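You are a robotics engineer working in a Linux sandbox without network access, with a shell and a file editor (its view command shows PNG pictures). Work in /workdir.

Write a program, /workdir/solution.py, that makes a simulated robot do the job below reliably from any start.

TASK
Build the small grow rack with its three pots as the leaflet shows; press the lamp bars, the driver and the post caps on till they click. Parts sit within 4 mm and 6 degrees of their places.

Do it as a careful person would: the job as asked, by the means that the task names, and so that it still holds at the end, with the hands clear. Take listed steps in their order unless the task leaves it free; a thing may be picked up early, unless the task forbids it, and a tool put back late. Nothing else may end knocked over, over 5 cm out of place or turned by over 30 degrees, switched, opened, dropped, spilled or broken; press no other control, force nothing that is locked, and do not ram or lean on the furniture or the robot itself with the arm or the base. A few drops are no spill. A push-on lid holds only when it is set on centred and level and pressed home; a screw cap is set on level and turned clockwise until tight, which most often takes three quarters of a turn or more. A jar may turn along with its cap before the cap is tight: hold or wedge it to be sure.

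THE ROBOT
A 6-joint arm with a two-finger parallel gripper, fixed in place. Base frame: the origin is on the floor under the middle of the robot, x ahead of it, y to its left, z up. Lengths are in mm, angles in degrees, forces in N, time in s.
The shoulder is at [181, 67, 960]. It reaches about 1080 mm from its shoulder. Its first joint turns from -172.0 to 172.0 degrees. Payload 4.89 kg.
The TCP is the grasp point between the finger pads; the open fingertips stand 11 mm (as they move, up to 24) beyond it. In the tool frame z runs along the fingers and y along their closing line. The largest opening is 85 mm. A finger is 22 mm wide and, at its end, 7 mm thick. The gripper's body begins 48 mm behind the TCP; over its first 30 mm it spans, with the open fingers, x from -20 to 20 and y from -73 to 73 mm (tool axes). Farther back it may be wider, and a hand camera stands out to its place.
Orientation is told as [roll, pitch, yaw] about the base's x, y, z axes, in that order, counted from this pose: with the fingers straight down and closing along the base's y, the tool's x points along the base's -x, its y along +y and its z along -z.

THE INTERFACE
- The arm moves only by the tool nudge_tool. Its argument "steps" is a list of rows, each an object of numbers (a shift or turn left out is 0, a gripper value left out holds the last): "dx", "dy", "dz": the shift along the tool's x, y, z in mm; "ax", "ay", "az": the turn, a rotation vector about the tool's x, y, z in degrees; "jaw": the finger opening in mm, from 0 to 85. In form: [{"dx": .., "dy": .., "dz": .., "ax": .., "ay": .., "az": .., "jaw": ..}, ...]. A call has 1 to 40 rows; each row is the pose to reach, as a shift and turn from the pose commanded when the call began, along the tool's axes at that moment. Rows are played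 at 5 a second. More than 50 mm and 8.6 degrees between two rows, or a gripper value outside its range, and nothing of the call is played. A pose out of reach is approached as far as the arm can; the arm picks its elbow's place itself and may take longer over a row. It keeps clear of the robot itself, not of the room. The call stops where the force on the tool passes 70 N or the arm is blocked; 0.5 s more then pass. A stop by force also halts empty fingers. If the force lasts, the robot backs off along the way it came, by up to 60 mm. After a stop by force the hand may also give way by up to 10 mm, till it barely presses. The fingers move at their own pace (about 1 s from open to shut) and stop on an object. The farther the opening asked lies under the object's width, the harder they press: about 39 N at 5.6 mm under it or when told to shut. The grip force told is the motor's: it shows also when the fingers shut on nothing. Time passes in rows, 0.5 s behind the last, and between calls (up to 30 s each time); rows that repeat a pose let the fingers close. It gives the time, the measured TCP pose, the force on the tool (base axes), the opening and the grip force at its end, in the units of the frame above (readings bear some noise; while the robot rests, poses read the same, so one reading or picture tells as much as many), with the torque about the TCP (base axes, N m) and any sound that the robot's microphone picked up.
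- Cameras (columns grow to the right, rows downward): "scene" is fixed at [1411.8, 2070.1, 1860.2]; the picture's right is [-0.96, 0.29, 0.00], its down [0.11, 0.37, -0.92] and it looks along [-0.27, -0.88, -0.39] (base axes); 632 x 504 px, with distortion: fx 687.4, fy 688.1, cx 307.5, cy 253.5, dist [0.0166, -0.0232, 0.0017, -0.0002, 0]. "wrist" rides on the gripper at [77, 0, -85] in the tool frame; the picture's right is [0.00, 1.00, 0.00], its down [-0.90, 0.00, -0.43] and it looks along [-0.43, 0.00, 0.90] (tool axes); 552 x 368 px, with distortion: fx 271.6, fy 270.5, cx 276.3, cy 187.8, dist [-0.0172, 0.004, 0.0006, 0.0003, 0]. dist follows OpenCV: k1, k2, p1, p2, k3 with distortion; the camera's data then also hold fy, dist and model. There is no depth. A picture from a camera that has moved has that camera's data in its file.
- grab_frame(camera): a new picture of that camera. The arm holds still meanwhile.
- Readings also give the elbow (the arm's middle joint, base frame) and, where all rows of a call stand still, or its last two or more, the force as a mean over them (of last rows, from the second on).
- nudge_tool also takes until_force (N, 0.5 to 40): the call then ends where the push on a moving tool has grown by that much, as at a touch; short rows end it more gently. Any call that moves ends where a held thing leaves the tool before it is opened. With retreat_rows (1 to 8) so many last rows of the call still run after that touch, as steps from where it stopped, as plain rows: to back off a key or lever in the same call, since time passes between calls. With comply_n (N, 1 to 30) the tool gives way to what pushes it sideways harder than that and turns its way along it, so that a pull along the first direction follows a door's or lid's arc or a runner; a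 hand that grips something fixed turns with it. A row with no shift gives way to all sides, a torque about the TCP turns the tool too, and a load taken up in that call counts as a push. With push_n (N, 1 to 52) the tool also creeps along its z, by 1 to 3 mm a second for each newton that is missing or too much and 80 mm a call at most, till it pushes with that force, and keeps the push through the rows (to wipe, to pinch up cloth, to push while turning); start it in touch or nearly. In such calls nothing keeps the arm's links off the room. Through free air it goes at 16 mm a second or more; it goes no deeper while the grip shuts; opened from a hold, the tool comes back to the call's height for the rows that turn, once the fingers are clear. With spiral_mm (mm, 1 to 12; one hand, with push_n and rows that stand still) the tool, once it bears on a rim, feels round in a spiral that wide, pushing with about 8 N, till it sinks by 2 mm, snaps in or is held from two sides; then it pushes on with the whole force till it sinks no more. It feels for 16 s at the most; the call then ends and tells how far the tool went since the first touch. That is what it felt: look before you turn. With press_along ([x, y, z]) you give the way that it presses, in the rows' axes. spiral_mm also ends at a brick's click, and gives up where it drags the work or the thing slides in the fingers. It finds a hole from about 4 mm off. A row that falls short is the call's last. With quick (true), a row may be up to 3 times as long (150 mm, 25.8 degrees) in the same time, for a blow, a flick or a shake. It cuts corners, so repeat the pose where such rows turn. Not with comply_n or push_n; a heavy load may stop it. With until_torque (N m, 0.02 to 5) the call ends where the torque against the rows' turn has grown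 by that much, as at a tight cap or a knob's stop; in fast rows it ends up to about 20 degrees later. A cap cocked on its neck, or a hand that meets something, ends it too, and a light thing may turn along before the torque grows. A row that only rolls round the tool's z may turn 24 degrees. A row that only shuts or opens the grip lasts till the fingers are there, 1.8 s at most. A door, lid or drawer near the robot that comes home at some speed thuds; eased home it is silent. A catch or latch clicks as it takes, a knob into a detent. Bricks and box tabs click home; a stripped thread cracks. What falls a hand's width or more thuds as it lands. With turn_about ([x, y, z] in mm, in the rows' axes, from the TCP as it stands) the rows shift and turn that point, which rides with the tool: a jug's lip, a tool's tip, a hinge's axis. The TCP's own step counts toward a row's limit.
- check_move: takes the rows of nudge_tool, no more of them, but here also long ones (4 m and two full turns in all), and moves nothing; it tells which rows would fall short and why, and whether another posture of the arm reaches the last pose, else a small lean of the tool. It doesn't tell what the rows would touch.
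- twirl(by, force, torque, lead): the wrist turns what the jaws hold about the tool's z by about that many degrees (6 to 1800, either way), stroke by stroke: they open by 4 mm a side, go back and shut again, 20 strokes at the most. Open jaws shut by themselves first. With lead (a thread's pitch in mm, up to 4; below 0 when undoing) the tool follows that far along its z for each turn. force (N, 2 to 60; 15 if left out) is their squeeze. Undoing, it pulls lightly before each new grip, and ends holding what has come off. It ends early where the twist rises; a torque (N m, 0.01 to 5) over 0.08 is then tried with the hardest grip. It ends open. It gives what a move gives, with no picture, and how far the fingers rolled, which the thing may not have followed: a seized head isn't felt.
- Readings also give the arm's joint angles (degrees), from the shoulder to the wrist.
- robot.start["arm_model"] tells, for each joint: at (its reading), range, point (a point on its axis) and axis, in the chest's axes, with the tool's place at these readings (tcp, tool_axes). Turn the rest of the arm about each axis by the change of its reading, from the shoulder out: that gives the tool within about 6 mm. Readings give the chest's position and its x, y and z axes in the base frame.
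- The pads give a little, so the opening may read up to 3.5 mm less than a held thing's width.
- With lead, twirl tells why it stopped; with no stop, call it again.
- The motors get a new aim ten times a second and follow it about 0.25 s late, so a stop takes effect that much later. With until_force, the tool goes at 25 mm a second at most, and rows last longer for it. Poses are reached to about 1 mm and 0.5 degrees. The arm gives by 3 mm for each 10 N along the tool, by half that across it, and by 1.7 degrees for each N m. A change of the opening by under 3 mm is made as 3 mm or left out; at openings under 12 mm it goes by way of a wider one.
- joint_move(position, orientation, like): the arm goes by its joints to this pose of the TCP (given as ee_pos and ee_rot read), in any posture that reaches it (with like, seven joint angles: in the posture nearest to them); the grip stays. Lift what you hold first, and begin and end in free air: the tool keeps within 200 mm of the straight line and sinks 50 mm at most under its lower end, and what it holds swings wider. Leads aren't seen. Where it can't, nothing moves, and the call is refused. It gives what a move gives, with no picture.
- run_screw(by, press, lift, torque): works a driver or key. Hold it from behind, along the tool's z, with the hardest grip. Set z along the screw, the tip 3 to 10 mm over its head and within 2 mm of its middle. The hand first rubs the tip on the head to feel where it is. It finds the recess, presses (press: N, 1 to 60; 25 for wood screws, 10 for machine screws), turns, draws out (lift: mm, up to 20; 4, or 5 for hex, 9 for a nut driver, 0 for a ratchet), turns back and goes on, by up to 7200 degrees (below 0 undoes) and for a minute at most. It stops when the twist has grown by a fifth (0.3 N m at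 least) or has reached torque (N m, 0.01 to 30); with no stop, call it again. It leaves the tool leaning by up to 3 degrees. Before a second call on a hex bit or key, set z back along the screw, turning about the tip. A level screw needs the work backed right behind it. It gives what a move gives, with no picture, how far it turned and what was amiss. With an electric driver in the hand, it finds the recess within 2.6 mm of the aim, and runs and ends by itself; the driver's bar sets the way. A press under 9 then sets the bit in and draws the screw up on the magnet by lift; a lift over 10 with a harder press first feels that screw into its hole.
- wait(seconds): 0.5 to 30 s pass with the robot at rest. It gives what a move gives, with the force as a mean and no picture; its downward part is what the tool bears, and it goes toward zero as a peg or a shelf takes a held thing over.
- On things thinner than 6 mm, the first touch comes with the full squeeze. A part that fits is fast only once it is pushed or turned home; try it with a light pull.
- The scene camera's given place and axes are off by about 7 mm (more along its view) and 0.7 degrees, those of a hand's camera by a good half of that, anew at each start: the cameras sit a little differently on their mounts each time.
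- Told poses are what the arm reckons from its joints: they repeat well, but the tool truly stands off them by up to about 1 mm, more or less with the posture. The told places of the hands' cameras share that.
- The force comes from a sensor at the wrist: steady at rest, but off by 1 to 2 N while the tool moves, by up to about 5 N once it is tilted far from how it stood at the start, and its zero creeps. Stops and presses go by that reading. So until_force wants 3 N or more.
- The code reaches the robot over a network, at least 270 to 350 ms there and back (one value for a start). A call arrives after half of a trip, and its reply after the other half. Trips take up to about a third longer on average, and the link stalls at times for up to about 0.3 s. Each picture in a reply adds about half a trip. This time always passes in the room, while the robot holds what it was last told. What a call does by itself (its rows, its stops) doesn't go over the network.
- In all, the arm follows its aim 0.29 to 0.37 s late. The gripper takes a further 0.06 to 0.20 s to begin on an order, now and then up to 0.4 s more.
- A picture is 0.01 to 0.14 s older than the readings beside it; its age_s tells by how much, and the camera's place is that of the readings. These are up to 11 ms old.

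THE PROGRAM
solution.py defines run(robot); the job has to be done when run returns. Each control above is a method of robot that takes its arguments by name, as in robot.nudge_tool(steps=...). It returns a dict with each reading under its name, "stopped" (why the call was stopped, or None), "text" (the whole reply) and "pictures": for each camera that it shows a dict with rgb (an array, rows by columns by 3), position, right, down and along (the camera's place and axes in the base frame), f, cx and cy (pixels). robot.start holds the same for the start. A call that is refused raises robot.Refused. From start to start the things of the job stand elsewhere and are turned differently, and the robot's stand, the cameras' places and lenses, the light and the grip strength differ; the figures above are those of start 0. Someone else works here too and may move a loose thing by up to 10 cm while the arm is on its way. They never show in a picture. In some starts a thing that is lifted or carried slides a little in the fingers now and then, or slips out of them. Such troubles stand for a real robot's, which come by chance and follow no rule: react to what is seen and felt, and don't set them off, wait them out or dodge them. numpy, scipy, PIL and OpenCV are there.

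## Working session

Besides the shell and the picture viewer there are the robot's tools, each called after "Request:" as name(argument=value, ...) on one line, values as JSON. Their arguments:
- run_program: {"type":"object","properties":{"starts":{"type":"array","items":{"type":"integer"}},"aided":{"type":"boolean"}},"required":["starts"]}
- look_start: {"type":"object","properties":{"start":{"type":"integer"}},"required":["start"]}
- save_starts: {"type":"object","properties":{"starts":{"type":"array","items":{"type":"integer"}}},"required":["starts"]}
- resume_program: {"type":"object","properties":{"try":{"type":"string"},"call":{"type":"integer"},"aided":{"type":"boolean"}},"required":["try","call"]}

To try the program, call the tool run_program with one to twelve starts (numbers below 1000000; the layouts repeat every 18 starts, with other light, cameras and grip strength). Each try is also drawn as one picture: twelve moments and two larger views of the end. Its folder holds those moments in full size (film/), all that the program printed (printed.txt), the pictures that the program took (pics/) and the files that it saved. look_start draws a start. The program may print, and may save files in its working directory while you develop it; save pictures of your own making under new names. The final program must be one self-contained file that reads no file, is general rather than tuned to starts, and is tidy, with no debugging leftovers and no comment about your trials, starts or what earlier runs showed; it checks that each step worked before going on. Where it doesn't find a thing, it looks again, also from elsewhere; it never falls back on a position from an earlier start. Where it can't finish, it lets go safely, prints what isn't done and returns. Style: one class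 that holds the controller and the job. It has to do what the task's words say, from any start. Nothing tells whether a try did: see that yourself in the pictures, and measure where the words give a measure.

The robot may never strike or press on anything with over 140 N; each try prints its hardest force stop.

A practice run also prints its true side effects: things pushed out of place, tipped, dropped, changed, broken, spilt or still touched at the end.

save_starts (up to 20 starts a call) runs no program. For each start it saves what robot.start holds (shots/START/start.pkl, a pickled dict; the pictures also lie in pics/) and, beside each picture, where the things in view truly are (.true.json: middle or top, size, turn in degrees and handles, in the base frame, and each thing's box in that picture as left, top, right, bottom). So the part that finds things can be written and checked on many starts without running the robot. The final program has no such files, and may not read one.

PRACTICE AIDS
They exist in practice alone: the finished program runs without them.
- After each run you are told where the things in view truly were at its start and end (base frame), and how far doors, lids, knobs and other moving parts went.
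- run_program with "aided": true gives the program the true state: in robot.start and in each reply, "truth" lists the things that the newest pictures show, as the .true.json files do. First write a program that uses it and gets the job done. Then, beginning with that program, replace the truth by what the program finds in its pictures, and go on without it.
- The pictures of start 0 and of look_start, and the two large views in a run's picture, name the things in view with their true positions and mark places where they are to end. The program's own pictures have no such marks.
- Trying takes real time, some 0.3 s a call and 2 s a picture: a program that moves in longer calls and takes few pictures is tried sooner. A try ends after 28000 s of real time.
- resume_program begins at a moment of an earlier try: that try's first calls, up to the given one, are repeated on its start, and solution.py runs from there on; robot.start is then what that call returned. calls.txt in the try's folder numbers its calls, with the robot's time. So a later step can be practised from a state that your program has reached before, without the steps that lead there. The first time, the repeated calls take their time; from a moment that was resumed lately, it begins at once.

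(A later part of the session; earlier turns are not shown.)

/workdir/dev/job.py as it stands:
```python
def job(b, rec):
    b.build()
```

```bash
cd /workdir; wc -l src/*.py; cat dev/build.sh; cat dev/ed.py; cat src/a_head.py
```

```text
  439 src/a_head.py
  272 src/b_motion.py
  203 src/c_vision.py
  123 src/d_setup.py
  176 src/e_find.py
  275 src/f_handle.py
  122 src/g_job.py
    3 src/z_run.py
 1613 total
#!/bin/bash
# dev/build.sh [final|jobfile]
cd /workdir
if [ "$1" = final ]; then cat src/[a-z]_*.py | grep -v '^ *dbg(' > solution.py
else cat src/[a-z]_*.py dev/tail.py ${1:-dev/job.py} > solution.py; fi
python3 -c "import solution"
import os
os.chdir('/workdir/src')
def sub(f,old,new):
    s=open(f).read(); assert old in s,(f,old); open(f,'w').write(s.replace(old,new))
def between(f,a,b,new):
    s=open(f).read(); i=s.index(a); j=s.index(b,i+1) if b else len(s); open(f,'w').write(s[:i]+new+s[j:])
"""Builds the small grow rack: tray, pots, posts, collars, lamp frame, lamp bars, driver and caps.

Poses are 4 x 4 matrices in mm. A part's frame has its origin under its middle, x along its length
and z up. The rack's frame lies on the mat under the base shelf, x to the right as the robot sees it
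and y away from the robot.
"""
from contextlib import suppress
from functools import lru_cache
from itertools import islice
from types import SimpleNamespace

import cv2
import numpy as np
from scipy.fft import fft2, ifft2
from scipy.ndimage import gaussian_filter, maximum_filter
from scipy.spatial.transform import Rotation

X, Y, Z = np.eye(3)


def shift(x=0.0, y=0.0, z=0.0):
    pose = np.eye(4)
    pose[:3, 3] = x, y, z
    return pose


def turn(axis, degrees=1.0):
    pose = np.eye(4)
    pose[:3, :3] = cv2.Rodrigues(np.asarray(axis, float) * np.radians(degrees))[0]
    return pose


def inverse(pose):
    return np.linalg.inv(pose)


def apply(pose, points):
    return np.asarray(points, float) @ pose[:3, :3].T + pose[:3, 3]


def carry(pose, balls):
    """Moves rows of position and radius."""
    return np.c_[apply(pose, balls[:, :3]), balls[:, 3]]


def rotation_vector(pose):
    return Rotation.from_matrix(pose[:3, :3]).as_rotvec(degrees=True)


def cross(a, b):
    return np.array([a[1] * b[2] - a[2] * b[1], a[2] * b[0] - a[0] * b[2], a[0] * b[1] - a[1] * b[0]])


def heading(vector):
    return np.degrees(np.arctan2(vector[1], vector[0]))


def angle(a, b):
    return np.degrees(np.arctan2(np.linalg.norm(cross(a, b)), np.dot(a, b)))


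def ramp(value, low, high):
    return np.clip((value - low) / (high - low), 0, 1)


def box(x0, x1, y0, y1, z0, z1):
    return np.array([(x, y, z) for x in (x0, x1) for y in (y0, y1) for z in (z0, z1)], float)


def rounded(half_x, half_y, radius, z):
    """Points round a level rectangle with rounded corners, anticlockwise."""
    a = np.radians(np.arange(7.5, 360, 15))
    c, s = np.cos(a), np.sin(a)
    return np.c_[radius * c + np.sign(c) * (half_x - radius), radius * s + np.sign(s) * (half_y - radius),
                 np.full(len(a), float(z))]


def pillow(half_x, half_y, height, radius):
    """Points on a box that is rounded all over."""
    insets = [(radius * (1 - np.cos(a)), radius * (1 - np.sin(a))) for a in np.radians([0, 45, 90])]
    return np.vstack([rounded(half_x - side, half_y - side, radius - side, z)
                      for side, up in insets for z in (up, height - up)])


def lathe(*profile):
    """Points on a round body, from (radius, height) pairs."""
    return np.vstack([rounded(r, r, r, z) for r, z in profile])


def edge(start, end, count, sign=0):
    """Samples of a straight edge as rows of point, direction and sign (1: its left side is the brighter)."""
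    start, end = np.array(start, float), np.array(end, float)
    along = (np.arange(count)[:, None] + 0.5) / count
    direction = (end - start) / np.linalg.norm(end - start)
    return np.c_[start + along * (end - start), np.tile([*direction, sign], (count, 1))]


def circle(x, y, z, radius, sign=0, count=12):
    a = np.linspace(0, 2 * np.pi, count, endpoint=False)
    c, s, one = np.cos(a), np.sin(a), np.ones(count)
    return np.c_[x + radius * c, y + radius * s, z * one, -s, c, 0 * one, sign * one]


def tip_length(opening):
    """How far the fingertips stand beyond the TCP."""
    return 11 + 0.93 * (np.sqrt(57.15 ** 2 - (opening / 2 - 4.9) ** 2) - 43)


def finger_solids(opening):
    """Convex pieces of both fingers in the tool's frame."""
    tip, half = tip_length(opening), opening / 2
    pieces = [box(-11, 11, half, half + 7.5, tip - 38, tip),
              np.vstack([box(-11, 11, half + 7, half + 8, tip - 38, tip - 16),
                         box(-14, 14, half + 2, half + 31, tip - 56, tip - 44)]),
              np.vstack([box(-20, 20, half + 1, half + 15, tip - 50, tip - 40), box(-20, 20, 5, 20, -85, -70)]),
              np.vstack([box(-14, 14, half + 18, half + 31, tip - 56, tip - 44), box(-14, 14, 30, 66, -90, -62)])]
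    return pieces + [piece * [1, -1, 1] for piece in pieces]


def block(x0, x1, y0, y1, z0, z1, radius=0.0, pose=np.eye(4)):
    """An obstacle: a box with rounded upright edges, as (pose of its middle, half sizes, radius)."""
    low, high = np.minimum([x0, y0, z0], [x1, y1, z1]), np.maximum([x0, y0, z0], [x1, y1, z1])
    return pose @ shift(*(low + high) / 2), (high - low) / 2, radius


def disc(radius, z0, z1, x=0.0, y=0.0):
    return block(x - radius, x + radius, y - radius, y + radius, z0, z1, radius)


def skin(blocks):
    """Points all over some blocks, as rows of position and radius."""
    points = []
    for pose, half, radius in blocks:
        grid = np.meshgrid(*(np.linspace(-h, h, int(2 * h / 12) + 2) for h in half))
        grid = np.stack(grid, -1).reshape(-1, 3)
        grid = grid[(abs(grid) > half - 0.01).any(1)]
        corner = np.maximum(abs(grid[:, :2]) - half[:2] + radius, 0)
        beyond = 1 - radius / np.maximum(np.linalg.norm(corner, axis=1, keepdims=True), radius + 1e-6)
        grid[:, :2] -= np.sign(grid[:, :2]) * corner * beyond
        points.append(apply(pose, grid))
    return np.pad(np.vstack(points), ((0, 0), (0, 1)))


@lru_cache(64)
def hand_balls(opening):
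    """The fingers, the gripper and its camera as rows of position and radius in the tool's frame."""
    tip, half = tip_length(opening), opening / 2
    side = [(x, half + y, tip - z, 0) for x in (-11, -5.5, 0, 5.5, 11) for y in (0, 7.5) for z in (0, 7, 14, 22)]
    side += [(x, half + 3.7, tip - z, 0) for x in (-11, 11) for z in (2, 4.5, 9.5, 12, 16.5, 19)]
    side += [(x, half + y, tip - z, 8) for x in (-6, 6) for y, z in ((7, 33), (14, 42), (23, 51), (8, 50))]
    side += [(0, 22, -70, 20), (0, 46, -72, 20), (0, half / 2 + 32, tip - 68, 16), (80, 12, -98, 22)]
    side += [(-45, 12, -87, 8), (-45, 12, -103, 8), (-50, 13, -128, 11), (-50, 13, -148, 11)]
    middle = [(0, 0, -70, 20), (0, 0, -112, 42), (0, 0, -150, 46), (0, 0, -195, 46), (50, 0, -118, 22),
              (-42, 0, -90, 11), (-48, 0, -132, 13)]
    return np.vstack([side, np.array(side) * [1, -1, 1, 1], middle])


def oblong(half_x, half_y, z, sign=0, share=1.0, pitch=4):
    """Samples of the middle share of the edges of a level rectangle, anticlockwise."""
    corners = np.array([(half_x, -half_y, z), (half_x, half_y, z), (-half_x, half_y, z), (-half_x, -half_y, z)])
    halves = (np.roll(corners, -1, 0) - corners) / 2
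    return np.vstack([edge(a + half * (1 - share), a + half * (1 + share), int(2 * np.linalg.norm(half) / pitch), sign)
                      for a, half in zip(corners, halves)])


def stack(blocks):
    return [np.array(column) for column in zip(*blocks)]


def grips(width, low, tilts=(0, -8, 8, -16, 16, -24, 24), place=np.eye(4), cost=0.0):
    """Ways to take a part from its top and across y, at some tilts about y, with the pads down to the height low."""
    return [SimpleNamespace(width=width, cost=cost + abs(tilt) / 15, play=None,
                            pose=place @ shift(z=low + 11 * abs(np.sin(np.radians(tilt)))) @ turn(Y, tilt) @ DOWN
                            @ shift(z=-tip_length(width))) for tilt in tilts]


def slanting_grips(width, height, bites, slants=(35, 45, 55), place=np.eye(4)):
    """Ways to take a part so that it can be tipped about y, the fingertips a bite beyond a point on its axis."""
    return [SimpleNamespace(width=width, cost=3 + (bites[0] - bite) / 2, play=(0.8, 0.2, 1, 0.3, 1.5, 0.3),
                            pose=place @ shift(z=height) @ turn(Y, sign * slant) @ DOWN
                            @ shift(z=bite - tip_length(width)))
            for bite in bites for slant in slants for sign in ((1, -1) if slant % 180 else (1,))]


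def attitudes(tilts, span=1, step=1):
    """For each angle that a part may be tipped over by, its orientations as it faces any way."""
    return [[turn(Z, yaw) @ turn(X, tilt) for yaw in range(0, span, step)] for tilt in tilts]


def face(middle, along, across, patterned=False, contrast=0.15):
    """A patch that is plain or shows more than some contrast across; along x across points out of the part."""
    a, b = np.meshgrid(np.linspace(-1, 1, 25), np.linspace(-1, 1, 15))
    normal = cross(along, across)
    return SimpleNamespace(points=middle + a[..., None] * along + b[..., None] * across,
                           normal=normal / np.linalg.norm(normal), sign=1 if patterned else -1, contrast=contrast)


def long_faces(half_x, half_y, height):
    """The four long faces of a box whose top alone is patterned."""
    x, y, z, middle = half_x * X, (half_y - 3.5) * Y, (height / 2 - 3.5) * Z, height / 2 * Z
    return [face(2 * middle, x, y, True), face(0 * middle, x, -y), face(middle - half_y * Y, x, z),
            face(middle + half_y * Y, x, -z)]


def make_shape(colour, solids, blocks, height, edges=(), turns=2, **more):
    """What the program knows of a kind of part.

    solids, edges, faces: what the camera sees of it; veil: what hides some of that; blocks: what the hand must avoid.
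    turns: in so many turns about z it looks the same; rolls: turns about x that look nearly the same.
    area, attitudes: how much of its colour a small part shows (mm2) and how it may lie; plan: the edges of a long
    part as seen from above; sure: the share of its edges that must be seen.
    grips: for building it in; spare_grips: for moving or righting it; rests: tilts to leave it at, the best first.
    slides, swings, play: how it may slip in the fingers.
    """
    points = skin(blocks)
    length = max(points[:, 0].max() - 15, 0)
    usual = dict(lids=(), faces=(), veil=None, plan_colour=None, area=None, sure=0.5, rolls=(), grips=[], attitudes=[np.eye(4)],
                 spare_grips=[], rests=(0,), slides=(3, 6, 9), swings=(-12, 12), play=(0.3, 0.3, 0.5, 0.3, 0.5, 0.3),
                 core=np.linspace((-length, 0, height / 2), (length, 0, height / 2), 9))
    shape = SimpleNamespace(
        colour=colour, solids=solids, blocks=blocks, skin=points, hull=points[:, :3], height=height,
        size=np.ptp(points, axis=0).max(), middle=np.array([0, 0, height / 2]), edges=list(edges),
        turns=[turn(Z, 360 * k / turns) for k in range(turns)], **{**usual, **more})
    for grip in shape.grips + shape.spare_grips:
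        x, _, z = apply(inverse(grip.pose), shape.hull).T
        grip.slant = angle(grip.pose[:3, 2], -Z)
        grip.hover = tip_length(grip.width) - z[abs(x) < 18].min() + 10
    return shape


def tray_shape():
    walls = [block(-112.5, 112.5, s * 40, s * 42.5, 0, 20) for s in (-1, 1)]
    walls += [block(s * 110, s * 112.5, -42.5, 42.5, 0, 20) for s in (-1, 1)]
    return make_shape("lime", [np.vstack([rounded(110.6, 40.3, 5, 0), rounded(112.5, 42.5, 5, 20)])],
                      walls + [block(-111, 111, -41, 41, 0, 4)], 20, plan=oblong(113, 43, 14), plan_colour="lime", sure=0.45,
                      grips=grips(2.5, 6, place=shift(y=-41)) + grips(2.5, 6, place=shift(y=41)),
                      swings=(-6, 6), play=(0.5, 0.5, 2, 3, 2, 0.5))


def pot_shape(colour):
    plants = block(-21, 21, -21, 21, 48, 68)
    steps = [block(-half, half, -half, half, z, z + 10.5, 4) for half, z in zip((22, 23.3, 24.6, 26), (0, 10.5, 21, 31.5))]
    return make_shape(colour, [np.vstack([rounded(21, 21, 4, 0), rounded(26, 26, 4, 42)])],
                      steps + [block(-25, 25, -25, 25, 42, 66, 4)], 42, turns=4, veil=stack([plants]),
                      lids=[(Z, oblong(24.4, 24.4, 42, -1, 0.85, 2))], area=(150, 9000), sure=0.2,
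                      attitudes=attitudes([0], 90, 10) + attitudes([83.2], 360, 15), grips=grips(52, 22),
                      spare_grips=slanting_grips(52, 32, (14, 10), (35, 45, 55, 83)), slides=(4, 8, 12, 16))


def post_shape():
    return make_shape("chrome", [lathe((6, 0), (6, 174)), lathe((9, 133), (9, 136))], [disc(6, 0, 174), disc(9, 133, 137)],
                      174, lids=[(Z, circle(0, 0, 174, 5.8, count=30)), (Z, circle(0, 0, 136, 9, count=40))], turns=24,
                      sure=0.5, core=np.linspace(40 * Z, 160 * Z, 9), plan=oblong(87, 4.5, 11), plan_colour="chrome",
                      attitudes=[turn(Y, 88.7)], rolls=(180,),
                      faces=[face(z * Z + 6 * out, 4 * cross(Z, out), 7 * Z, z > 87)
                             for z in (134.5, 39.5) for out in (X, Y, -X, -Y)],
                      grips=grips(12, 141) + slanting_grips(12, 90, (-1, -2.5), (40, 45, 50)),
                      spare_grips=slanting_grips(12, 90, (5,), (90,)),
                      slides=range(3, 31, 3), swings=(), play=(0.1, 0.1, 1, 0.05, 0.05, 0.05))


def collar_shape():
    return make_shape("black", [lathe((13.5, 0), (13.5, 3.5)), lathe((11.5, 3.5), (9.2, 20.7))],
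                      [disc(13.5, 0, 3.5), disc(10.8, 3.5, 21)], 21, turns=24, area=(250, 1500),
                      attitudes=attitudes([0, 180]) + attitudes([30, 101.7], 360, 30), grips=grips(22, 5.5),
                      spare_grips=(slanting_grips(21, 13, (1, -1)) + slanting_grips(27, 2, (6, 4), (125, 135, 145))
                                   + slanting_grips(27, 2, (8,), (100, 180))),
                      rests=(0, 101.7))


def frame_shape():
    solids, edges = [], []
    blocks = [block(-96, 96, -18.5, 18.5, 16, 19)]
    for s in (-1, 1):
        solids.append(box(30.8, 33.3, -18.3, 18.3, 19, 25) * [s, 1, 1])
        edges.append(edge((s * 114, -18, 19), (s * 114, 18, 19), 6))
        blocks += [block(s * 96, s * 114, -60, 60, 16, 25), block(s * 15, s * 33, -18.5, 18.5, 19, 25),
                   block(-135, 135, s * 60.3, s * 63.7, 2, 18), block(s * 133.3, s * 136.7, -62, 62, 2, 18)]
        for k in (-1, 1):
            solids += [wall * [s, k, 1] for wall in (
                box(15.2, 33.3, 15.8, 18.3, 19, 25), box(110.7, 113.2, 22.7, 49.3, 19, 25),
                box(97.2, 113.2, 46.8, 49.3, 19, 25), box(97.2, 113.2, 22.7, 25.2, 19, 25))]
            edges += [edge((s * 36, k * 18.5, 19), (s * 92, k * 18.5, 19), 12),
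                      edge((s * 96, k * 22, 19), (s * 96, k * 56, 19), 6),
                      edge((s * 98, k * 60, 19), (s * 112, k * 60, 19), 3),
                      circle(s * 135, k * 62, 19, 13.8), circle(s * 135, k * 62, 19, 10.1)]
            blocks.append(disc(15, 0, 19, s * 135, k * 62))
    rails = [edge((-115, y, 19), (115, y, 19), 12) for y in (-62, 62)]
    return make_shape("black", solids, blocks, 25, edges, plan=np.vstack(edges + rails), sure=0.4,
                      grips=grips(37, 3) + grips(66.6, 19.3, range(-32, 33, 8), turn(Z, 90), 4),
                      swings=(-14, -6, 6, 14), play=(0.5, 0.3, 1, 0.5, 2, 0.3))


def bar_shape():
    sides = [shift(z=8) @ turn(X, roll) for roll in (90, -90)]
    lids = [(Z, oblong(109.8, 9.8, 15.2, 1))]
    for side in sides:
        rim = oblong(109.8, 7.8, 10, 1)
        lids.append((side[:3, 2], np.c_[apply(side, rim[:, :3]), rim[:, 3:6] @ side[:3, :3].T, rim[:, 6]]))
    return make_shape("pale", [pillow(110, 10, 16, 1.1)],
                      [block(-110, 110, -10, 10, 0, 16)], 16, lids=lids, plan=oblong(110, 10.5, 16), plan_colour="white",
                      attitudes=[np.eye(4), turn(X, 90)], faces=long_faces(85, 10, 16), rolls=(90, 180, 270),
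                      grips=grips(20, 3) + grips(20, 7.5, cost=1),
                      spare_grips=grips(16, 2.5, place=sides[0]) + grips(16, 2.5, place=sides[1]), rests=(0, 40, -40),
                      swings=(-6, 6), play=(0.3, 0.3, 1, 0.5, 1, 0.3))


def driver_shape():
    return make_shape("yellow", [pillow(30, 15, 28, 2.6)], [block(-30, 30, -15, 15, 0, 28)], 28, area=(700, 6000),
                      attitudes=attitudes([0], 180, 10) + [[turn(Z, yaw) @ turn(Y, 90) for yaw in range(0, 90, 10)]],
                      faces=long_faces(24, 15, 28), rolls=(90, 180, 270),
                      grips=grips(60, 8, place=turn(Z, 90)) + grips(30, 9) + grips(30, 17.5, cost=2),
                      spare_grips=(slanting_grips(60, 14, (4, 1), (35, 45, 55, 90, 125, 135, 145, 180), turn(Z, 90))
                                   + slanting_grips(30, 14, (3,), (35, 45, 55, 90))
                                   + slanting_grips(28, 0, (5,), (0, 180), shift(z=14) @ turn(X, 90))),
                      rests=(0, 90, -90), slides=(4, 8, 12, 16))


def cap_shape():
    return make_shape("green", [lathe((9.8, 0), (9.8, 15.8), (8.3, 17.3))], [disc(10, 0, 17)], 17, turns=24,
                      area=(120, 1100), attitudes=attitudes([0]) + attitudes([30], 360, 30) + attitudes([90], 180, 20),
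                      faces=[face(0 * Z, 2 * X, -8 * Y, True, 0.35), face(17.3 * Z, 2 * X, 8 * Y, False, 0.35)], rolls=(180,),
                      grips=grips(19.6, 3),
                      spare_grips=(slanting_grips(19.6, 8.6, (1, -0.5, -2), (35, 45, 55, 125, 135, 145))
                                   + slanting_grips(19.6, 12, (-1,), (45, 55))
                                   + slanting_grips(19.6, 8.6, (5.5,), (180,))
                                   + [grip for z in (8.6, 4.6, 12.6) for grip in slanting_grips(19.6, z, (5.5,), (90,))]
                                   + slanting_grips(17.3, 0, (6, 3), (0,), shift(z=8.6) @ turn(X, 90))
                                   + slanting_grips(17.3, 0, (6, 3), (0,), shift(z=8.6) @ turn(X, -90))),
                      rests=(0, 90))


def base_shape():
    corners = np.array([(122.4, -59, 24), (122.4, 59, 24), (-122.4, 59, 24), (-122.4, -59, 24)])
    edges = [edge(0.9 * a + 0.1 * b, 0.1 * a + 0.9 * b, 20, 1) for a, b in zip(corners, np.roll(corners, -1, 0))]
    blocks = [block(-137, 137, -64, 64, 0, 24)]
    for x, y in SOCKETS:
        edges += [circle(x, y, 32.3, 11.8), circle(x, y, 30.2, 6.4, -1)]
        blocks.append(disc(12.5, 0, 32.5, x, y))
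    return make_shape("white", [], blocks, 24, edges)


DOWN = turn(Y, 180)
SOCKETS = ((135, 62), (135, -62), (-135, 62), (-135, -62))
HOLDER = ((-215, -130), (-215, -65), (-215, 0), (-215, 65))
MAT = (-437, 445, -223, 107)
BENCH = (-760, 720, -262, 440)
PLAN = (-760, 720, -310, 330)
BENCH_LEVEL = -8
CEILING = 400
PROBES = ((0, 0), (0, 0), (0, 2.2), (0, -2.2), (2.2, 0), (-2.2, 0))
ATTEMPTS = 7
USUAL_MAT_HEIGHT = 748
MAT_COLOUR = np.array([95, 122, 160])

# Soft limits (none, full, full, none) of hue, saturation and value, once the mat has MAT_COLOUR.
COLOURS = {
    "lime": ((88, 93, 108, 116), (0.55, 0.75, 2, 3), (30, 50, 999, 1000)),
    "green": ((108, 116, 148, 165), (0.25, 0.38, 0.8, 0.9), (25, 45, 999, 1000)),
    "yellow": ((36, 41, 62, 68), (0.4, 0.58, 2, 3), (60, 90, 999, 1000)),
    "orange": ((-15, -3, 34, 40), (0.15, 0.35, 2, 3), (45, 70, 999, 1000)),
    "purple": ((255, 268, 296, 310), (0.3, 0.42, 2, 3), (25, 40, 999, 1000)),
    "blue": ((216, 220, 240, 250), (0.55, 0.68, 2, 3), (25, 40, 999, 1000)),
    "black": (None, (-2, -1, 0.55, 0.75), (-2, -1, 55, 135)),
    "white": (None, (-2, -1, 0.12, 0.25), (135, 215, 999, 1000)),
    "pale": (None, (-2, -1, 0.2, 0.32), (70, 110, 999, 1000)),
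    "mat": ((195, 205, 222, 232), (0.15, 0.25, 0.55, 0.65), (45, 70, 999, 1000)),
}

SHAPES = {"base": base_shape(), "tray": tray_shape(), "kale pot": pot_shape("orange"),
          "shiso pot": pot_shape("purple"), "radish pot": pot_shape("blue"), "post": post_shape(),
          "collar": collar_shape(), "frame": frame_shape(), "bar": bar_shape(), "driver": driver_shape(),
          "cap": cap_shape()}
PARTS = {"frame": 1, "tray": 1, "kale pot": 1, "shiso pot": 1, "radish pot": 1, "bar": 2, "driver": 1, "collar": 4,
         "cap": 4, "post": 4}

HOLDER_LOOK = ((-215, -35, 70), 340, 160, 30)
# Where to look (x, y, heading of the look) for parts that the first survey has missed.
FURTHER_LOOKS = (((330, -80, 170), (130, 110, 160), (-130, 110, 160), (-330, -80, 10)),
                 ((-170, 90, 20), (0, -200, 0), (170, 90, 20), (520, -60, 20), (-520, -60, 160)))

# What stands fast round the rack: bench, mat, post holder, the two rests of the lamp bars, wall shelf.
STATION = ([block(*BENCH, -50, BENCH_LEVEL), block(*MAT, -20, 0), block(-230, -200, -152, 87, 0, 25)]
           + [block(x - 4, x + 4, -200, -114.5, 0, 7) for x in (-70, 70)]
           + [block(-900, 900, 30, 500, 610, 700)])
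FINISHED_RACK = [block(-150, 150, -77, 77, 0, 200)]
# Where parts may stand as long as they haven't been seen.
UNCHARTED = [block(*BENCH[:2], BENCH[2], -80, 0, 75), block(170, 720, -80, 130, 0, 75), block(-760, -170, -80, 130, 0, 75),
             block(-230, -200, -145, 80, 0, 185)]


def step(name, carrier, place, entry, clicks=False):
    """A step of the leaflet: a kind of part, the step whose part carries it, and its place on that part.

    entry is the height over its place at which the part may meet a rim.
    """
    return SimpleNamespace(name=name, carrier=carrier, place=place, entry=entry, clicks=clicks)


LEAFLET = {
    "tray": step("tray", "base", shift(z=24), 6),
    **{name: step(name, "tray", shift(x, 0, 4), 20) for name, x in (("kale pot", -74), ("shiso pot", 0), ("radish pot", 74))},
    **{f"post {k + 1}": step("post", "base", shift(x, y, 6), 27) for k, (x, y) in enumerate(SOCKETS)},
    **{f"collar {k + 1}": step("collar", f"post {k + 1}", shift(z=137), 38) for k in range(4)},
    "frame": step("frame", "base", shift(z=145.5), 35),
    **{f"bar {k + 1}": step("bar", "frame", shift(0, y, 19), 6, True) for k, y in enumerate((36, -36))},
    "driver": step("driver", "frame", shift(z=19), 6, True),
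    **{f"cap {k + 1}": step("cap", "frame", shift(x, y, 24.5), 10.5, True) for k, (x, y) in enumerate(SOCKETS)},
}


class RackBuilder:
    """The controller and the job."""

    Failed = type("Failed", (Exception,), {})

    def __init__(self, robot):
        self.robot = robot
        self.reading = robot.start
        self.world = np.eye(4)
        self.commanded = self.tool
        self.jaw = 85.0
        self.clicked = False
        self.doubt = 1.0
        self.parts = []
        self.base = self.add_part("base", np.eye(4), built_in=True)
        self.done = {"base": self.base}
        self.uncharted = UNCHARTED
        self.background = [block(*BENCH[:2], 130, 440, 0, 250)]
        self.held = None
        self.phantoms = []
        self.snags = []
        self.gain = np.ones(3)
        self.mount_error = np.eye(4)
        self.finger_margin = 25
        picture = robot.start["pictures"]["wrist"]
        self.mount = inverse(self.tool) @ self.camera_pose(picture)
        self.links = self.measure_arm(robot.start["arm_model"], robot.start["chest position"])
```

```bash
cd /workdir; cat src/b_motion.py src/d_setup.py
```

```text
    # ---------------------------------------------------------------- the arm

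    @property
    def tool(self):
        """The measured pose of the TCP."""
        pose = shift(*self.reading["ee_pos"])
        pose[:3, :3] = Rotation.from_euler("xyz", self.reading["ee_rot"], degrees=True).as_matrix()
        return self.world @ pose @ DOWN

    @property
    def aim(self):
        """The commanded pose of the TCP, from which rows count."""
        return self.world @ self.commanded

    @property
    def force(self):
        return self.world[:3, :3] @ self.reading["wrist_force"]

    @staticmethod
    def measure_arm(model, chest):
        """The arm's axis and link lengths."""
        point, axis = np.array(model["point"]), np.array(model["axis"])
        flat = point - np.outer(point @ axis[1], axis[1])
        wrist = point[6] + axis[6] * ((point[5] - point[6]) @ axis[6])
        side = (wrist - point[0]) @ axis[1]
        return SimpleNamespace(
            foot=point[0] + chest, upper=np.linalg.norm(flat[3] - flat[1]), fore=np.linalg.norm(flat[4] - flat[3]),
            side=side, link=abs((wrist - point[4]) @ axis[5]), hand=np.linalg.norm(wrist - model["tcp"]))

    def posture(self, pose, reserve=10):
        """The arm's links for a pose of the TCP, as rows of position and radius; None if it is out of reach."""
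        arm, pose = self.links, inverse(self.world) @ pose
        wrist = pose[:3, 3] - arm.hand * pose[:3, 2] - arm.foot
        spread = np.hypot(*wrist[:2])
        if spread < 270 or pose[2, 2] > -0.35:
            return None
        pan = np.arctan2(wrist[1], wrist[0]) - np.arcsin(arm.side / spread)
        if abs(pan) > np.radians(106):
            return None
        out, across = np.array([np.cos(pan), np.sin(pan), 0]), np.array([-np.sin(pan), np.cos(pan), 0])
        link = cross(pose[:3, 2], across)
        link /= np.linalg.norm(link)
        corner = wrist - arm.link * link
        end = corner - arm.side * across
        span = np.linalg.norm(end)
        roll = np.degrees(np.arctan2(-link @ pose[:3, 1], -link @ pose[:3, 0]))
        if not 200 < span < arm.upper + arm.fore - reserve or abs(roll) > 169:
            return None
        lift = (np.arctan2(end[2], end @ out)
                + np.arccos((span ** 2 + arm.upper ** 2 - arm.fore ** 2) / (2 * span * arm.upper)))
        elbow = arm.upper * (np.cos(lift) * out + np.sin(lift) * Z)
        joints = [wrist, (wrist + corner) / 2, corner, (corner + end) / 2, *np.linspace(end, elbow, 7)]
        return np.c_[apply(self.world, np.array(joints) + arm.foot), np.full(len(joints), 58.0)]

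    def lean_and_twist(self, pose):
        """An orientation as a lean from straight down and a twist, counted the way that the wrist can go."""
        axis = cross(-Z, pose[:3, 2])
        lean = axis / (np.linalg.norm(axis) + 1e-9) * angle(-Z, pose[:3, 2])
        twist = heading((turn(-lean) @ pose @ DOWN)[:3, 0])
        wrist = pose[:3, 3] - self.links.hand * pose[:3, 2] - apply(self.world, self.links.foot)
        middle = heading(wrist) - np.degrees(np.arcsin(min(1.0, self.links.side / np.hypot(*wrist[:2]))))
        return np.array([*lean, middle + (twist - middle + 180) % 360 - 180])

    def between(self, start, end, step, degrees=7.5):
        """Poses along a straight move, without its start."""
        a, b = self.lean_and_twist(start), self.lean_and_twist(end)
        turning = np.linalg.norm(b[:3] - a[:3]) + abs(b[3] - a[3])
        count = int(max(np.linalg.norm(end[:3, 3] - start[:3, 3]) / step, turning / degrees)) + 1
        poses = []
        for k in np.arange(1, count + 1) / count:
            mixed = a + k * (b - a)
            poses.append(shift(*(start + k * (end - start))[:3, 3]) @ turn(mixed[:3]) @ turn(Z, mixed[3]) @ DOWN)
        return poses

    def call(self, control, **arguments):
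        try:
            return control(**arguments)
        except self.robot.Refused as refusal:
            raise self.Failed(f"a call was refused ({refusal})") from refusal

    def play(self, poses, **options):
        """Sends poses as rows. Tells whether all of them were played."""
        while poses:
            origin = self.aim
            steps = [inverse(origin) @ pose for pose in poses[:40]]
            rows = [dict(zip(("dx", "dy", "dz", "ax", "ay", "az", "jaw"),
                             map(float, (*step[:3, 3], *rotation_vector(step), self.jaw)))) for step in steps]
            self.note(self.call(self.robot.nudge_tool, steps=rows, **options))
            self.commanded = inverse(self.world) @ poses[len(rows) - 1]
            if self.reading["stopped"]:
                on_line = "row's line" in self.reading["stopped"]
                self.commanded = inverse(self.world) @ (self.nearest_on([origin, *poses[:40]], self.tool)
                                                        if on_line else self.tool)
                self.doubt = 3.0
                return False
            poses = poses[40:]
        return True

    @staticmethod
    def nearest_on(path, pose):
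        """The pose on a path that lies nearest to a pose."""
        poses = np.concatenate([np.linspace(a, b, 21) for a, b in zip(path, path[1:])])
        best = poses[np.argmin(np.linalg.norm((poses - pose)[:, :3] * [50, 50, 50, 1], axis=(1, 2)))].copy()
        best[:3, :3] = Rotation.from_matrix(best[:3, :3]).as_matrix()
        return best

    def note(self, reading):
        self.reading = reading
        self.clicked |= any(line.startswith("heard") and ("snap" in line or "click" in line)
                            for line in reading["text"].splitlines())

    def move(self, *stops, step=45.0):
        """Goes through free air by straight lines, pausing at each corner."""
        poses, start = [], self.aim
        for stop in stops:
            poses += self.between(start, stop, step) + [stop]
            start = stop
        if not self.play(poses):
            raise self.Failed(self.reading["stopped"].split(";")[0])
        if np.linalg.norm(self.tool[:3, 3] - self.aim[:3, 3]) > 8:
            self.commanded, self.doubt = inverse(self.world) @ self.tool, 10.0
            raise self.Failed("the arm fell short of a pose")
        self.track_aim()

    def track_aim(self):
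        """The commanded pose isn't told, so its estimate is drawn toward where the free tool comes to rest."""
        share, error = self.doubt / (self.doubt + 1), inverse(self.aim) @ self.tool
        self.commanded = self.commanded @ shift(*error[:3, 3] * share) @ turn(rotation_vector(error), share)
        self.doubt = share + 0.05

    def feel(self, way, limit, step=2.0):
        """Shifts the tool slowly until it is pushed back with limit N. Tells whether it met something."""
        start = self.aim
        if self.play(self.between(start, shift(*way) @ start, step), until_force=limit):
            return False
        if "as much as was asked" not in self.reading["stopped"]:
            raise self.Failed(self.reading["stopped"].split(";")[0])
        return True

    def set_jaw(self, opening):
        opening = float(np.clip(opening, 0, 85))
        if opening != self.jaw:
            self.jaw = opening
            self.play([self.aim] * 2)

    # ---------------------------------------------------------------- keeping clear

    def obstacles(self, without=(), extra=None):
        """The blocks of the station, of the parts and (unless extra is given) of uncharted space, stacked."""
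        blocks = STATION + self.background + (self.uncharted if extra is None else extra)
        for part in self.parts:
            if part is not self.held and not any(part is other for other in without):
                blocks += [(part.pose @ pose, half, radius) for pose, half, radius in part.shape.blocks]
        return stack(blocks)

    @staticmethod
    def gaps(balls, obstacles):
        """How far each ball (a row of position and radius) is from the obstacles, up to 30 mm."""
        poses, halves, radii = obstacles
        middle = balls[:, :3].mean(0)
        size = (np.linalg.norm(balls[:, :3] - middle, axis=1) + balls[:, 3]).max()
        gaps = abs(np.einsum("mi,mij->mj", middle - poses[:, :3, 3], poses[:, :3, :3])) - halves
        near = np.linalg.norm(np.maximum(gaps, 0), axis=1) < size + 30
        if not near.any():
            return np.full(len(balls), 30.0)
        poses, halves, radii = poses[near], halves[near], radii[near, None]
        q = abs((balls[:, :3] - poses[:, None, :3, 3]) @ poses[:, :3, :3]) - halves[:, None]
        x, y, z = q[..., 0] + radii, q[..., 1] + radii, q[..., 2]
        flat = np.hypot(np.maximum(x, 0), np.maximum(y, 0)) + np.minimum(np.maximum(x, y), 0) - radii
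        gaps = np.hypot(np.maximum(flat, 0), np.maximum(z, 0)) + np.minimum(np.maximum(flat, z), 0)
        return np.minimum(30.0, gaps.min(0) - balls[:, 3])

    def clearance(self, balls, obstacles):
        return self.gaps(balls, obstacles).min()

    @staticmethod
    def hidden(points, eye, obstacles):
        """For each point, whether an obstacle stands between it and the eye."""
        poses, halves, radii = obstacles
        halves = (halves - np.c_[radii, radii, 0 * radii] * 0.12)[:, None]
        starts = (points - poses[:, None, :3, 3]) @ poses[:, :3, :3]
        ways = (eye - points) @ poses[:, :3, :3] + 1e-9
        a, b = (-halves - starts) / ways, (halves - starts) / ways
        skip = 3 / np.linalg.norm(eye - points, axis=1)
        return (np.maximum(np.minimum(a, b).max(2), skip) < np.minimum(np.maximum(a, b).min(2), 1)).any(0)

    def room(self, pose, balls, obstacles):
        """The clearance of the arm and of balls that ride with the tool; far below 0 if out of reach."""
        arm = self.posture(pose, 6)
        if arm is None:
            return -999.0
        return min(self.clearance(carry(pose, balls), obstacles), self.clearance(arm, obstacles))

    def rise(self, pose, balls, obstacles):
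        """Poses that lift the tool step by step, giving way to obstacles and to the limit of the arm's reach."""
        def ease(pose):
            return min(self.room(pose, balls, obstacles), 22) - 30 * (self.posture(pose, 12) is None)

        path = [pose]
        while path[-1][2, 3] < CEILING:
            best = shift(z=12) @ path[-1]
            if ease(best) < 22:
                sides = [shift(*apply(turn(Z, side), size * X)) @ best for size in (5, 12) for side in range(0, 360, 45)]
                best = max([best, *sides], key=lambda pose: ease(pose) - 0.1 * np.linalg.norm((pose - best)[:3, 3]))
            path.append(best)
        return path

    @staticmethod
    def corners(path):
        """The poses at which a path bends or ends."""
        path = [b for a, b in zip([0, *path], path) if not np.allclose(a, b, atol=0.01)]
        return [b for a, b, c in zip(path, path[1:], path[2:]) if not np.allclose(b - a, c - b, atol=0.01)] + path[-1:]

    def routes(self, start, goal, balls, obstacles):
        """Lists of stops from one pose to another, the shortest first. They cross well above all loose parts."""
        tallest = max([0] + [part.shape.hull[:, 2].max() for part in self.loose()
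                             if part.name != "post" and part is not self.held])
        lowest = tallest + 10 + max(np.max(balls[:, 3] - balls[:, :3] @ end[2, :3]) for end in (start, goal))
        lower_end = min(start[2, 3], goal[2, 3])
        if lower_end > lowest or np.linalg.norm((goal - start)[:2, 3]) < 30:
            yield [goal]
        rises, routes = [self.rise(end, balls, obstacles) for end in (start, goal)], []
        for height in np.arange(max(lowest, lower_end), CEILING, 24):
            up, down = (self.corners([pose for pose in path if pose[2, 3] < height + 12] or path[:1]) for path in rises)
            detours = [[]]
            for y in (-130, -220):
                first, last = (shift(y=min(0.0, y - pose[1, 3])) @ pose for pose in (up[-1], down[-1]))
                detours += [[first], [last], [first, last]]
                detours += [[first, shift(x) @ last, shift(x) @ down[-1]] for x in (-70, 70)]
                detours += [[shift(x) @ up[-1], shift(x) @ first, last] for x in (-70, 70)]
            routes += [[start, *up, *detour, *down[::-1], goal] for detour in detours]
        routes.sort(key=lambda route: np.sum(np.linalg.norm(np.diff(route, axis=0)[:, :3, 3], axis=1) + 10))
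        yield from map(self.corners, routes)

    def find_route(self, goal):
        """Stops that lead to a pose over or round whatever is in the way, with what the hand holds, or None."""
        start, obstacles = self.aim, self.obstacles()
        balls = hand_balls(self.reading["width"])
        if self.held:
            balls = np.vstack([balls, carry(self.held.grip, self.held.shape.skin)])
        ends = [(end[:3, 3], self.clearance(carry(end, balls), obstacles) if end is start and self.posture(end) is None
                 else self.room(end, balls, obstacles)) for end in (start, goal)]
        if ends[1][1] <= 0:
            return None
        known = {}

        def lack(a, b):
            """By how much a stretch comes too near to things; near the route's ends it may be as near as they are."""
            key, worst = a.tobytes() + b.tobytes(), 0.0
            for pose in () if key in known else self.between(a, b, 15, 6):
                wanted = min(20.0, *(room - 1 + (0.12 - min(room, 0) / 60) * np.linalg.norm(pose[:3, 3] - at)
                                     for at, room in ends))
                worst = max(worst, (wanted - self.room(pose, balls, obstacles)) / max(wanted, 2))
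                if worst > 0.75:
                    break
            return known.setdefault(key, worst)

        best, least = None, 0.75
        for route in self.routes(start, goal, balls, obstacles):
            stretches = list(zip((start, *route), route))
            if all(lack(*stretch) < least for stretch in stretches):
                best, least = route, max(lack(*stretch) for stretch in stretches) - 0.1
                if least < 0:
                    break
        return best

    def travel(self, goal):
        route = self.find_route(goal)
        if route is None:
            raise self.Failed("no free way for the arm")
        self.move(*route, step=30 if self.held else 45)

    # ---------------------------------------------------------------- finding the rack, calibrating the camera

    def view_pose(self, target, distance, azimuth, slant):
        """The tool's pose from which the camera looks at a point, heading azimuth and slant off straight down."""
        own_slant = angle(self.mount[:3, 2], Z)
        pose = turn(Z, azimuth) @ turn(Y, own_slant - slant) @ DOWN
        return shift(*(target - apply(pose @ self.mount, distance * Z))) @ pose

    def look_at(self, target, distance, azimuth, slant):
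        """A picture of a point, as nearly as asked as the arm and the room allow, in a list; empty if none can be had."""
        obstacles, balls = self.obstacles(), np.vstack([hand_balls(self.reading["width"]), hand_balls(85)])
        options = [(abs(a) * (slant + 4) / 1000 + abs(s) / 10 + abs(d) / 40, distance + d, azimuth + a, slant + s)
                   for a in range(-180, 180, 15) for s in (0, -10, 10, 20, 30) for d in (0, 30, 60, 100, 150, -70)]
        poses = (self.view_pose(np.array(target, float), *option) for _, *option in sorted(options) if option[0] > 140)
        poses = (pose for pose in poses if self.posture(pose) is not None and self.room(pose, balls, obstacles) >= 20
                 and self.in_sight(target, (pose @ self.mount)[:3, 3]))
        for pose in islice(poses, 8):
            route = self.find_route(pose)
            if route is not None:
                self.move(*route)
                self.set_jaw(85)
                return [self.snap()]
        return []

    def look(self, looks):
        """Pictures for some looks, each of point, distance, heading and slant."""
        views = [view for look in looks for view in self.look_at(*look)]
        if not views:
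            raise self.Failed("no place to look from")
        return views

    def in_sight(self, target, eye):
        """Whether nothing stands between the camera and the surroundings of a point."""
        points = target + box(-6, 6, -6, 6, 0, 0)[::2] + 20 * (eye - target) / np.linalg.norm(eye - target)
        near = [part for part in self.parts if np.linalg.norm(apply(part.pose, part.shape.middle) - target) < 25]
        return not self.hidden(points, eye, self.obstacles(near, [])).any()

    def balance_colours(self, views):
        """Scales the colours so that the mat has its usual one."""
        pixels = np.concatenate([view.raw[view.free > 0] for view in views])
        hue, saturation, value = cv2.cvtColor(np.maximum(pixels[None], 0), cv2.COLOR_RGB2HSV)[0].T
        on_mat = (abs(hue - 215) < 17) & (abs(saturation - 0.4) < 0.2) & (value > 75)
        if on_mat.sum() > 2000:
            self.gain = MAT_COLOUR / np.median(pixels[on_mat], 0)
        for view in views:
            self.develop(view)

    def from_above(self, view, image, area, z, cell):
        """An image of a view laid onto the level plane at z, rows along y, and where that is valid."""
        x, y = np.meshgrid(np.arange(area[0], area[1], cell), np.arange(area[2], area[3], cell))
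        pixels = self.project(view, np.dstack([x, y, np.full_like(x, z, float)]))
        return self.sample(image, pixels), self.sample(view.free, pixels) > 0.9

    def spot_base(self, views):
        """The rough pose of the base shelf: a white oblong of its size with the mat round it."""
        area, cell = (-1100, 1100, -1100, 1100), 4
        white, mat = (np.max([np.multiply(*self.from_above(view, self.colour(view, name), area,
                                                           USUAL_MAT_HEIGHT + 24, cell)) for view in views], 0)
                      for name in ("white", "mat"))
        white = cv2.morphologyEx((white > 0.5).astype(np.uint8), cv2.MORPH_OPEN,
                                 cv2.getStructuringElement(cv2.MORPH_ELLIPSE, (13, 13)))
        for contour in cv2.findContours(white, cv2.RETR_EXTERNAL, cv2.CHAIN_APPROX_SIMPLE)[0]:
            middle, sides, yaw = cv2.minAreaRect(contour)
            round_it = cv2.circle(np.zeros_like(white), tuple(map(int, middle)), 190 // cell, 1, 10)
            if (abs(np.sort(sides) * cell / [118, 245] - 1).max() < 0.25 and mat[round_it > 0].mean() > 0.3
                    and cv2.contourArea(contour) > 0.75 * np.prod(sides)):
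                pose = (shift(*(np.array(middle) * cell + area[::2]), USUAL_MAT_HEIGHT)
                        @ turn(Z, yaw + 90 * (sides[1] > sides[0])))
                return pose if pose[:2, 1] @ pose[:2, 3] > 0 else pose @ turn(Z, 180)
        return None

    def find_base(self):
        """Looks about in front of the robot until the base shelf is seen."""
        views, first = [], heading(self.tool[:3, 3])
        for slant, offsets in ((47, (-10, 10, 30)), (55, (50, 20, -10, -40)), (38, (-60, -30, 0, 30, 60, 90))):
            ahead = shift(480, 0, USUAL_MAT_HEIGHT + 295) @ turn(Y, angle(self.mount[:3, 2], Z) - slant) @ DOWN
            for offset in offsets:
                if self.posture(turn(Z, first + offset) @ ahead) is not None:
                    self.move(turn(Z, first + offset) @ ahead)
                views.append(self.snap())
            self.balance_colours(views)
            pose = self.spot_base(views)
            if pose is not None:
                pose, met = self.fit(views, SHAPES["base"], pose, (15, 15, 15, 0.01, 0.01, 4), (14, 10, 6, 4, 3))
                if met > 0.3:
                    return pose
        raise self.Failed("the base shelf is nowhere to be seen")

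    def fit_mount(self, views, height_spread):
        """Fits the camera's mount and the base shelf's pose together; the rack's frame follows the latter."""
        def model(numbers, view):
            return shift(*numbers[:3]) @ turn(Z, numbers[3]), view.pose @ shift(*numbers[4:7]) @ turn(numbers[7:])

        numbers, met = self.adjust(views, SHAPES["base"], model, (10, 10, height_spread, 3, 5, 5, 5, 0.6, 0.6, 0.6),
                                   (12, 8, 5, 3, 3, 2))
        self.world = inverse(shift(*numbers[:3]) @ turn(Z, numbers[3])) @ self.world
        self.mount_error = self.mount_error @ shift(*numbers[4:7]) @ turn(numbers[7:])
        for view in views:
            self.develop(view)
        return met

    def calibrate(self):
        """Sets up the rack's frame and the camera from views all round the base shelf and a touch on it."""
        self.world, self.mount_error = np.eye(4), np.eye(4)
        self.world = inverse(self.find_base())
        views = self.look((24 * Z, *side) for side in (
            (260, 90, 25), (250, 180, 22), (200, 120, 10), (200, 60, 40), (250, 0, 22), (190, 90, 25)))
        self.fit_mount(views, 10)
        self.set_jaw(0)
        above = self.view_pose(np.zeros(3), 100, 90, angle(self.mount[:3, 2], Z))
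        above[:3, 3] = 0, 0, 24 + tip_length(0) + 12
        self.travel(above)
        if not self.feel(-22 * Z, 4, 0.6):
            raise self.Failed("the base shelf isn't where it was seen")
        error = self.tool[2, 3] - tip_length(0) - 24
        self.move(shift(z=60) @ self.aim)
        self.world = shift(z=-error) @ self.world
        self.finger_margin = 7
        for view in views:
            self.develop(view)
        if self.fit_mount(views, 0.2) < 0.5:
            raise self.Failed("the camera can't be calibrated on the base shelf")
```

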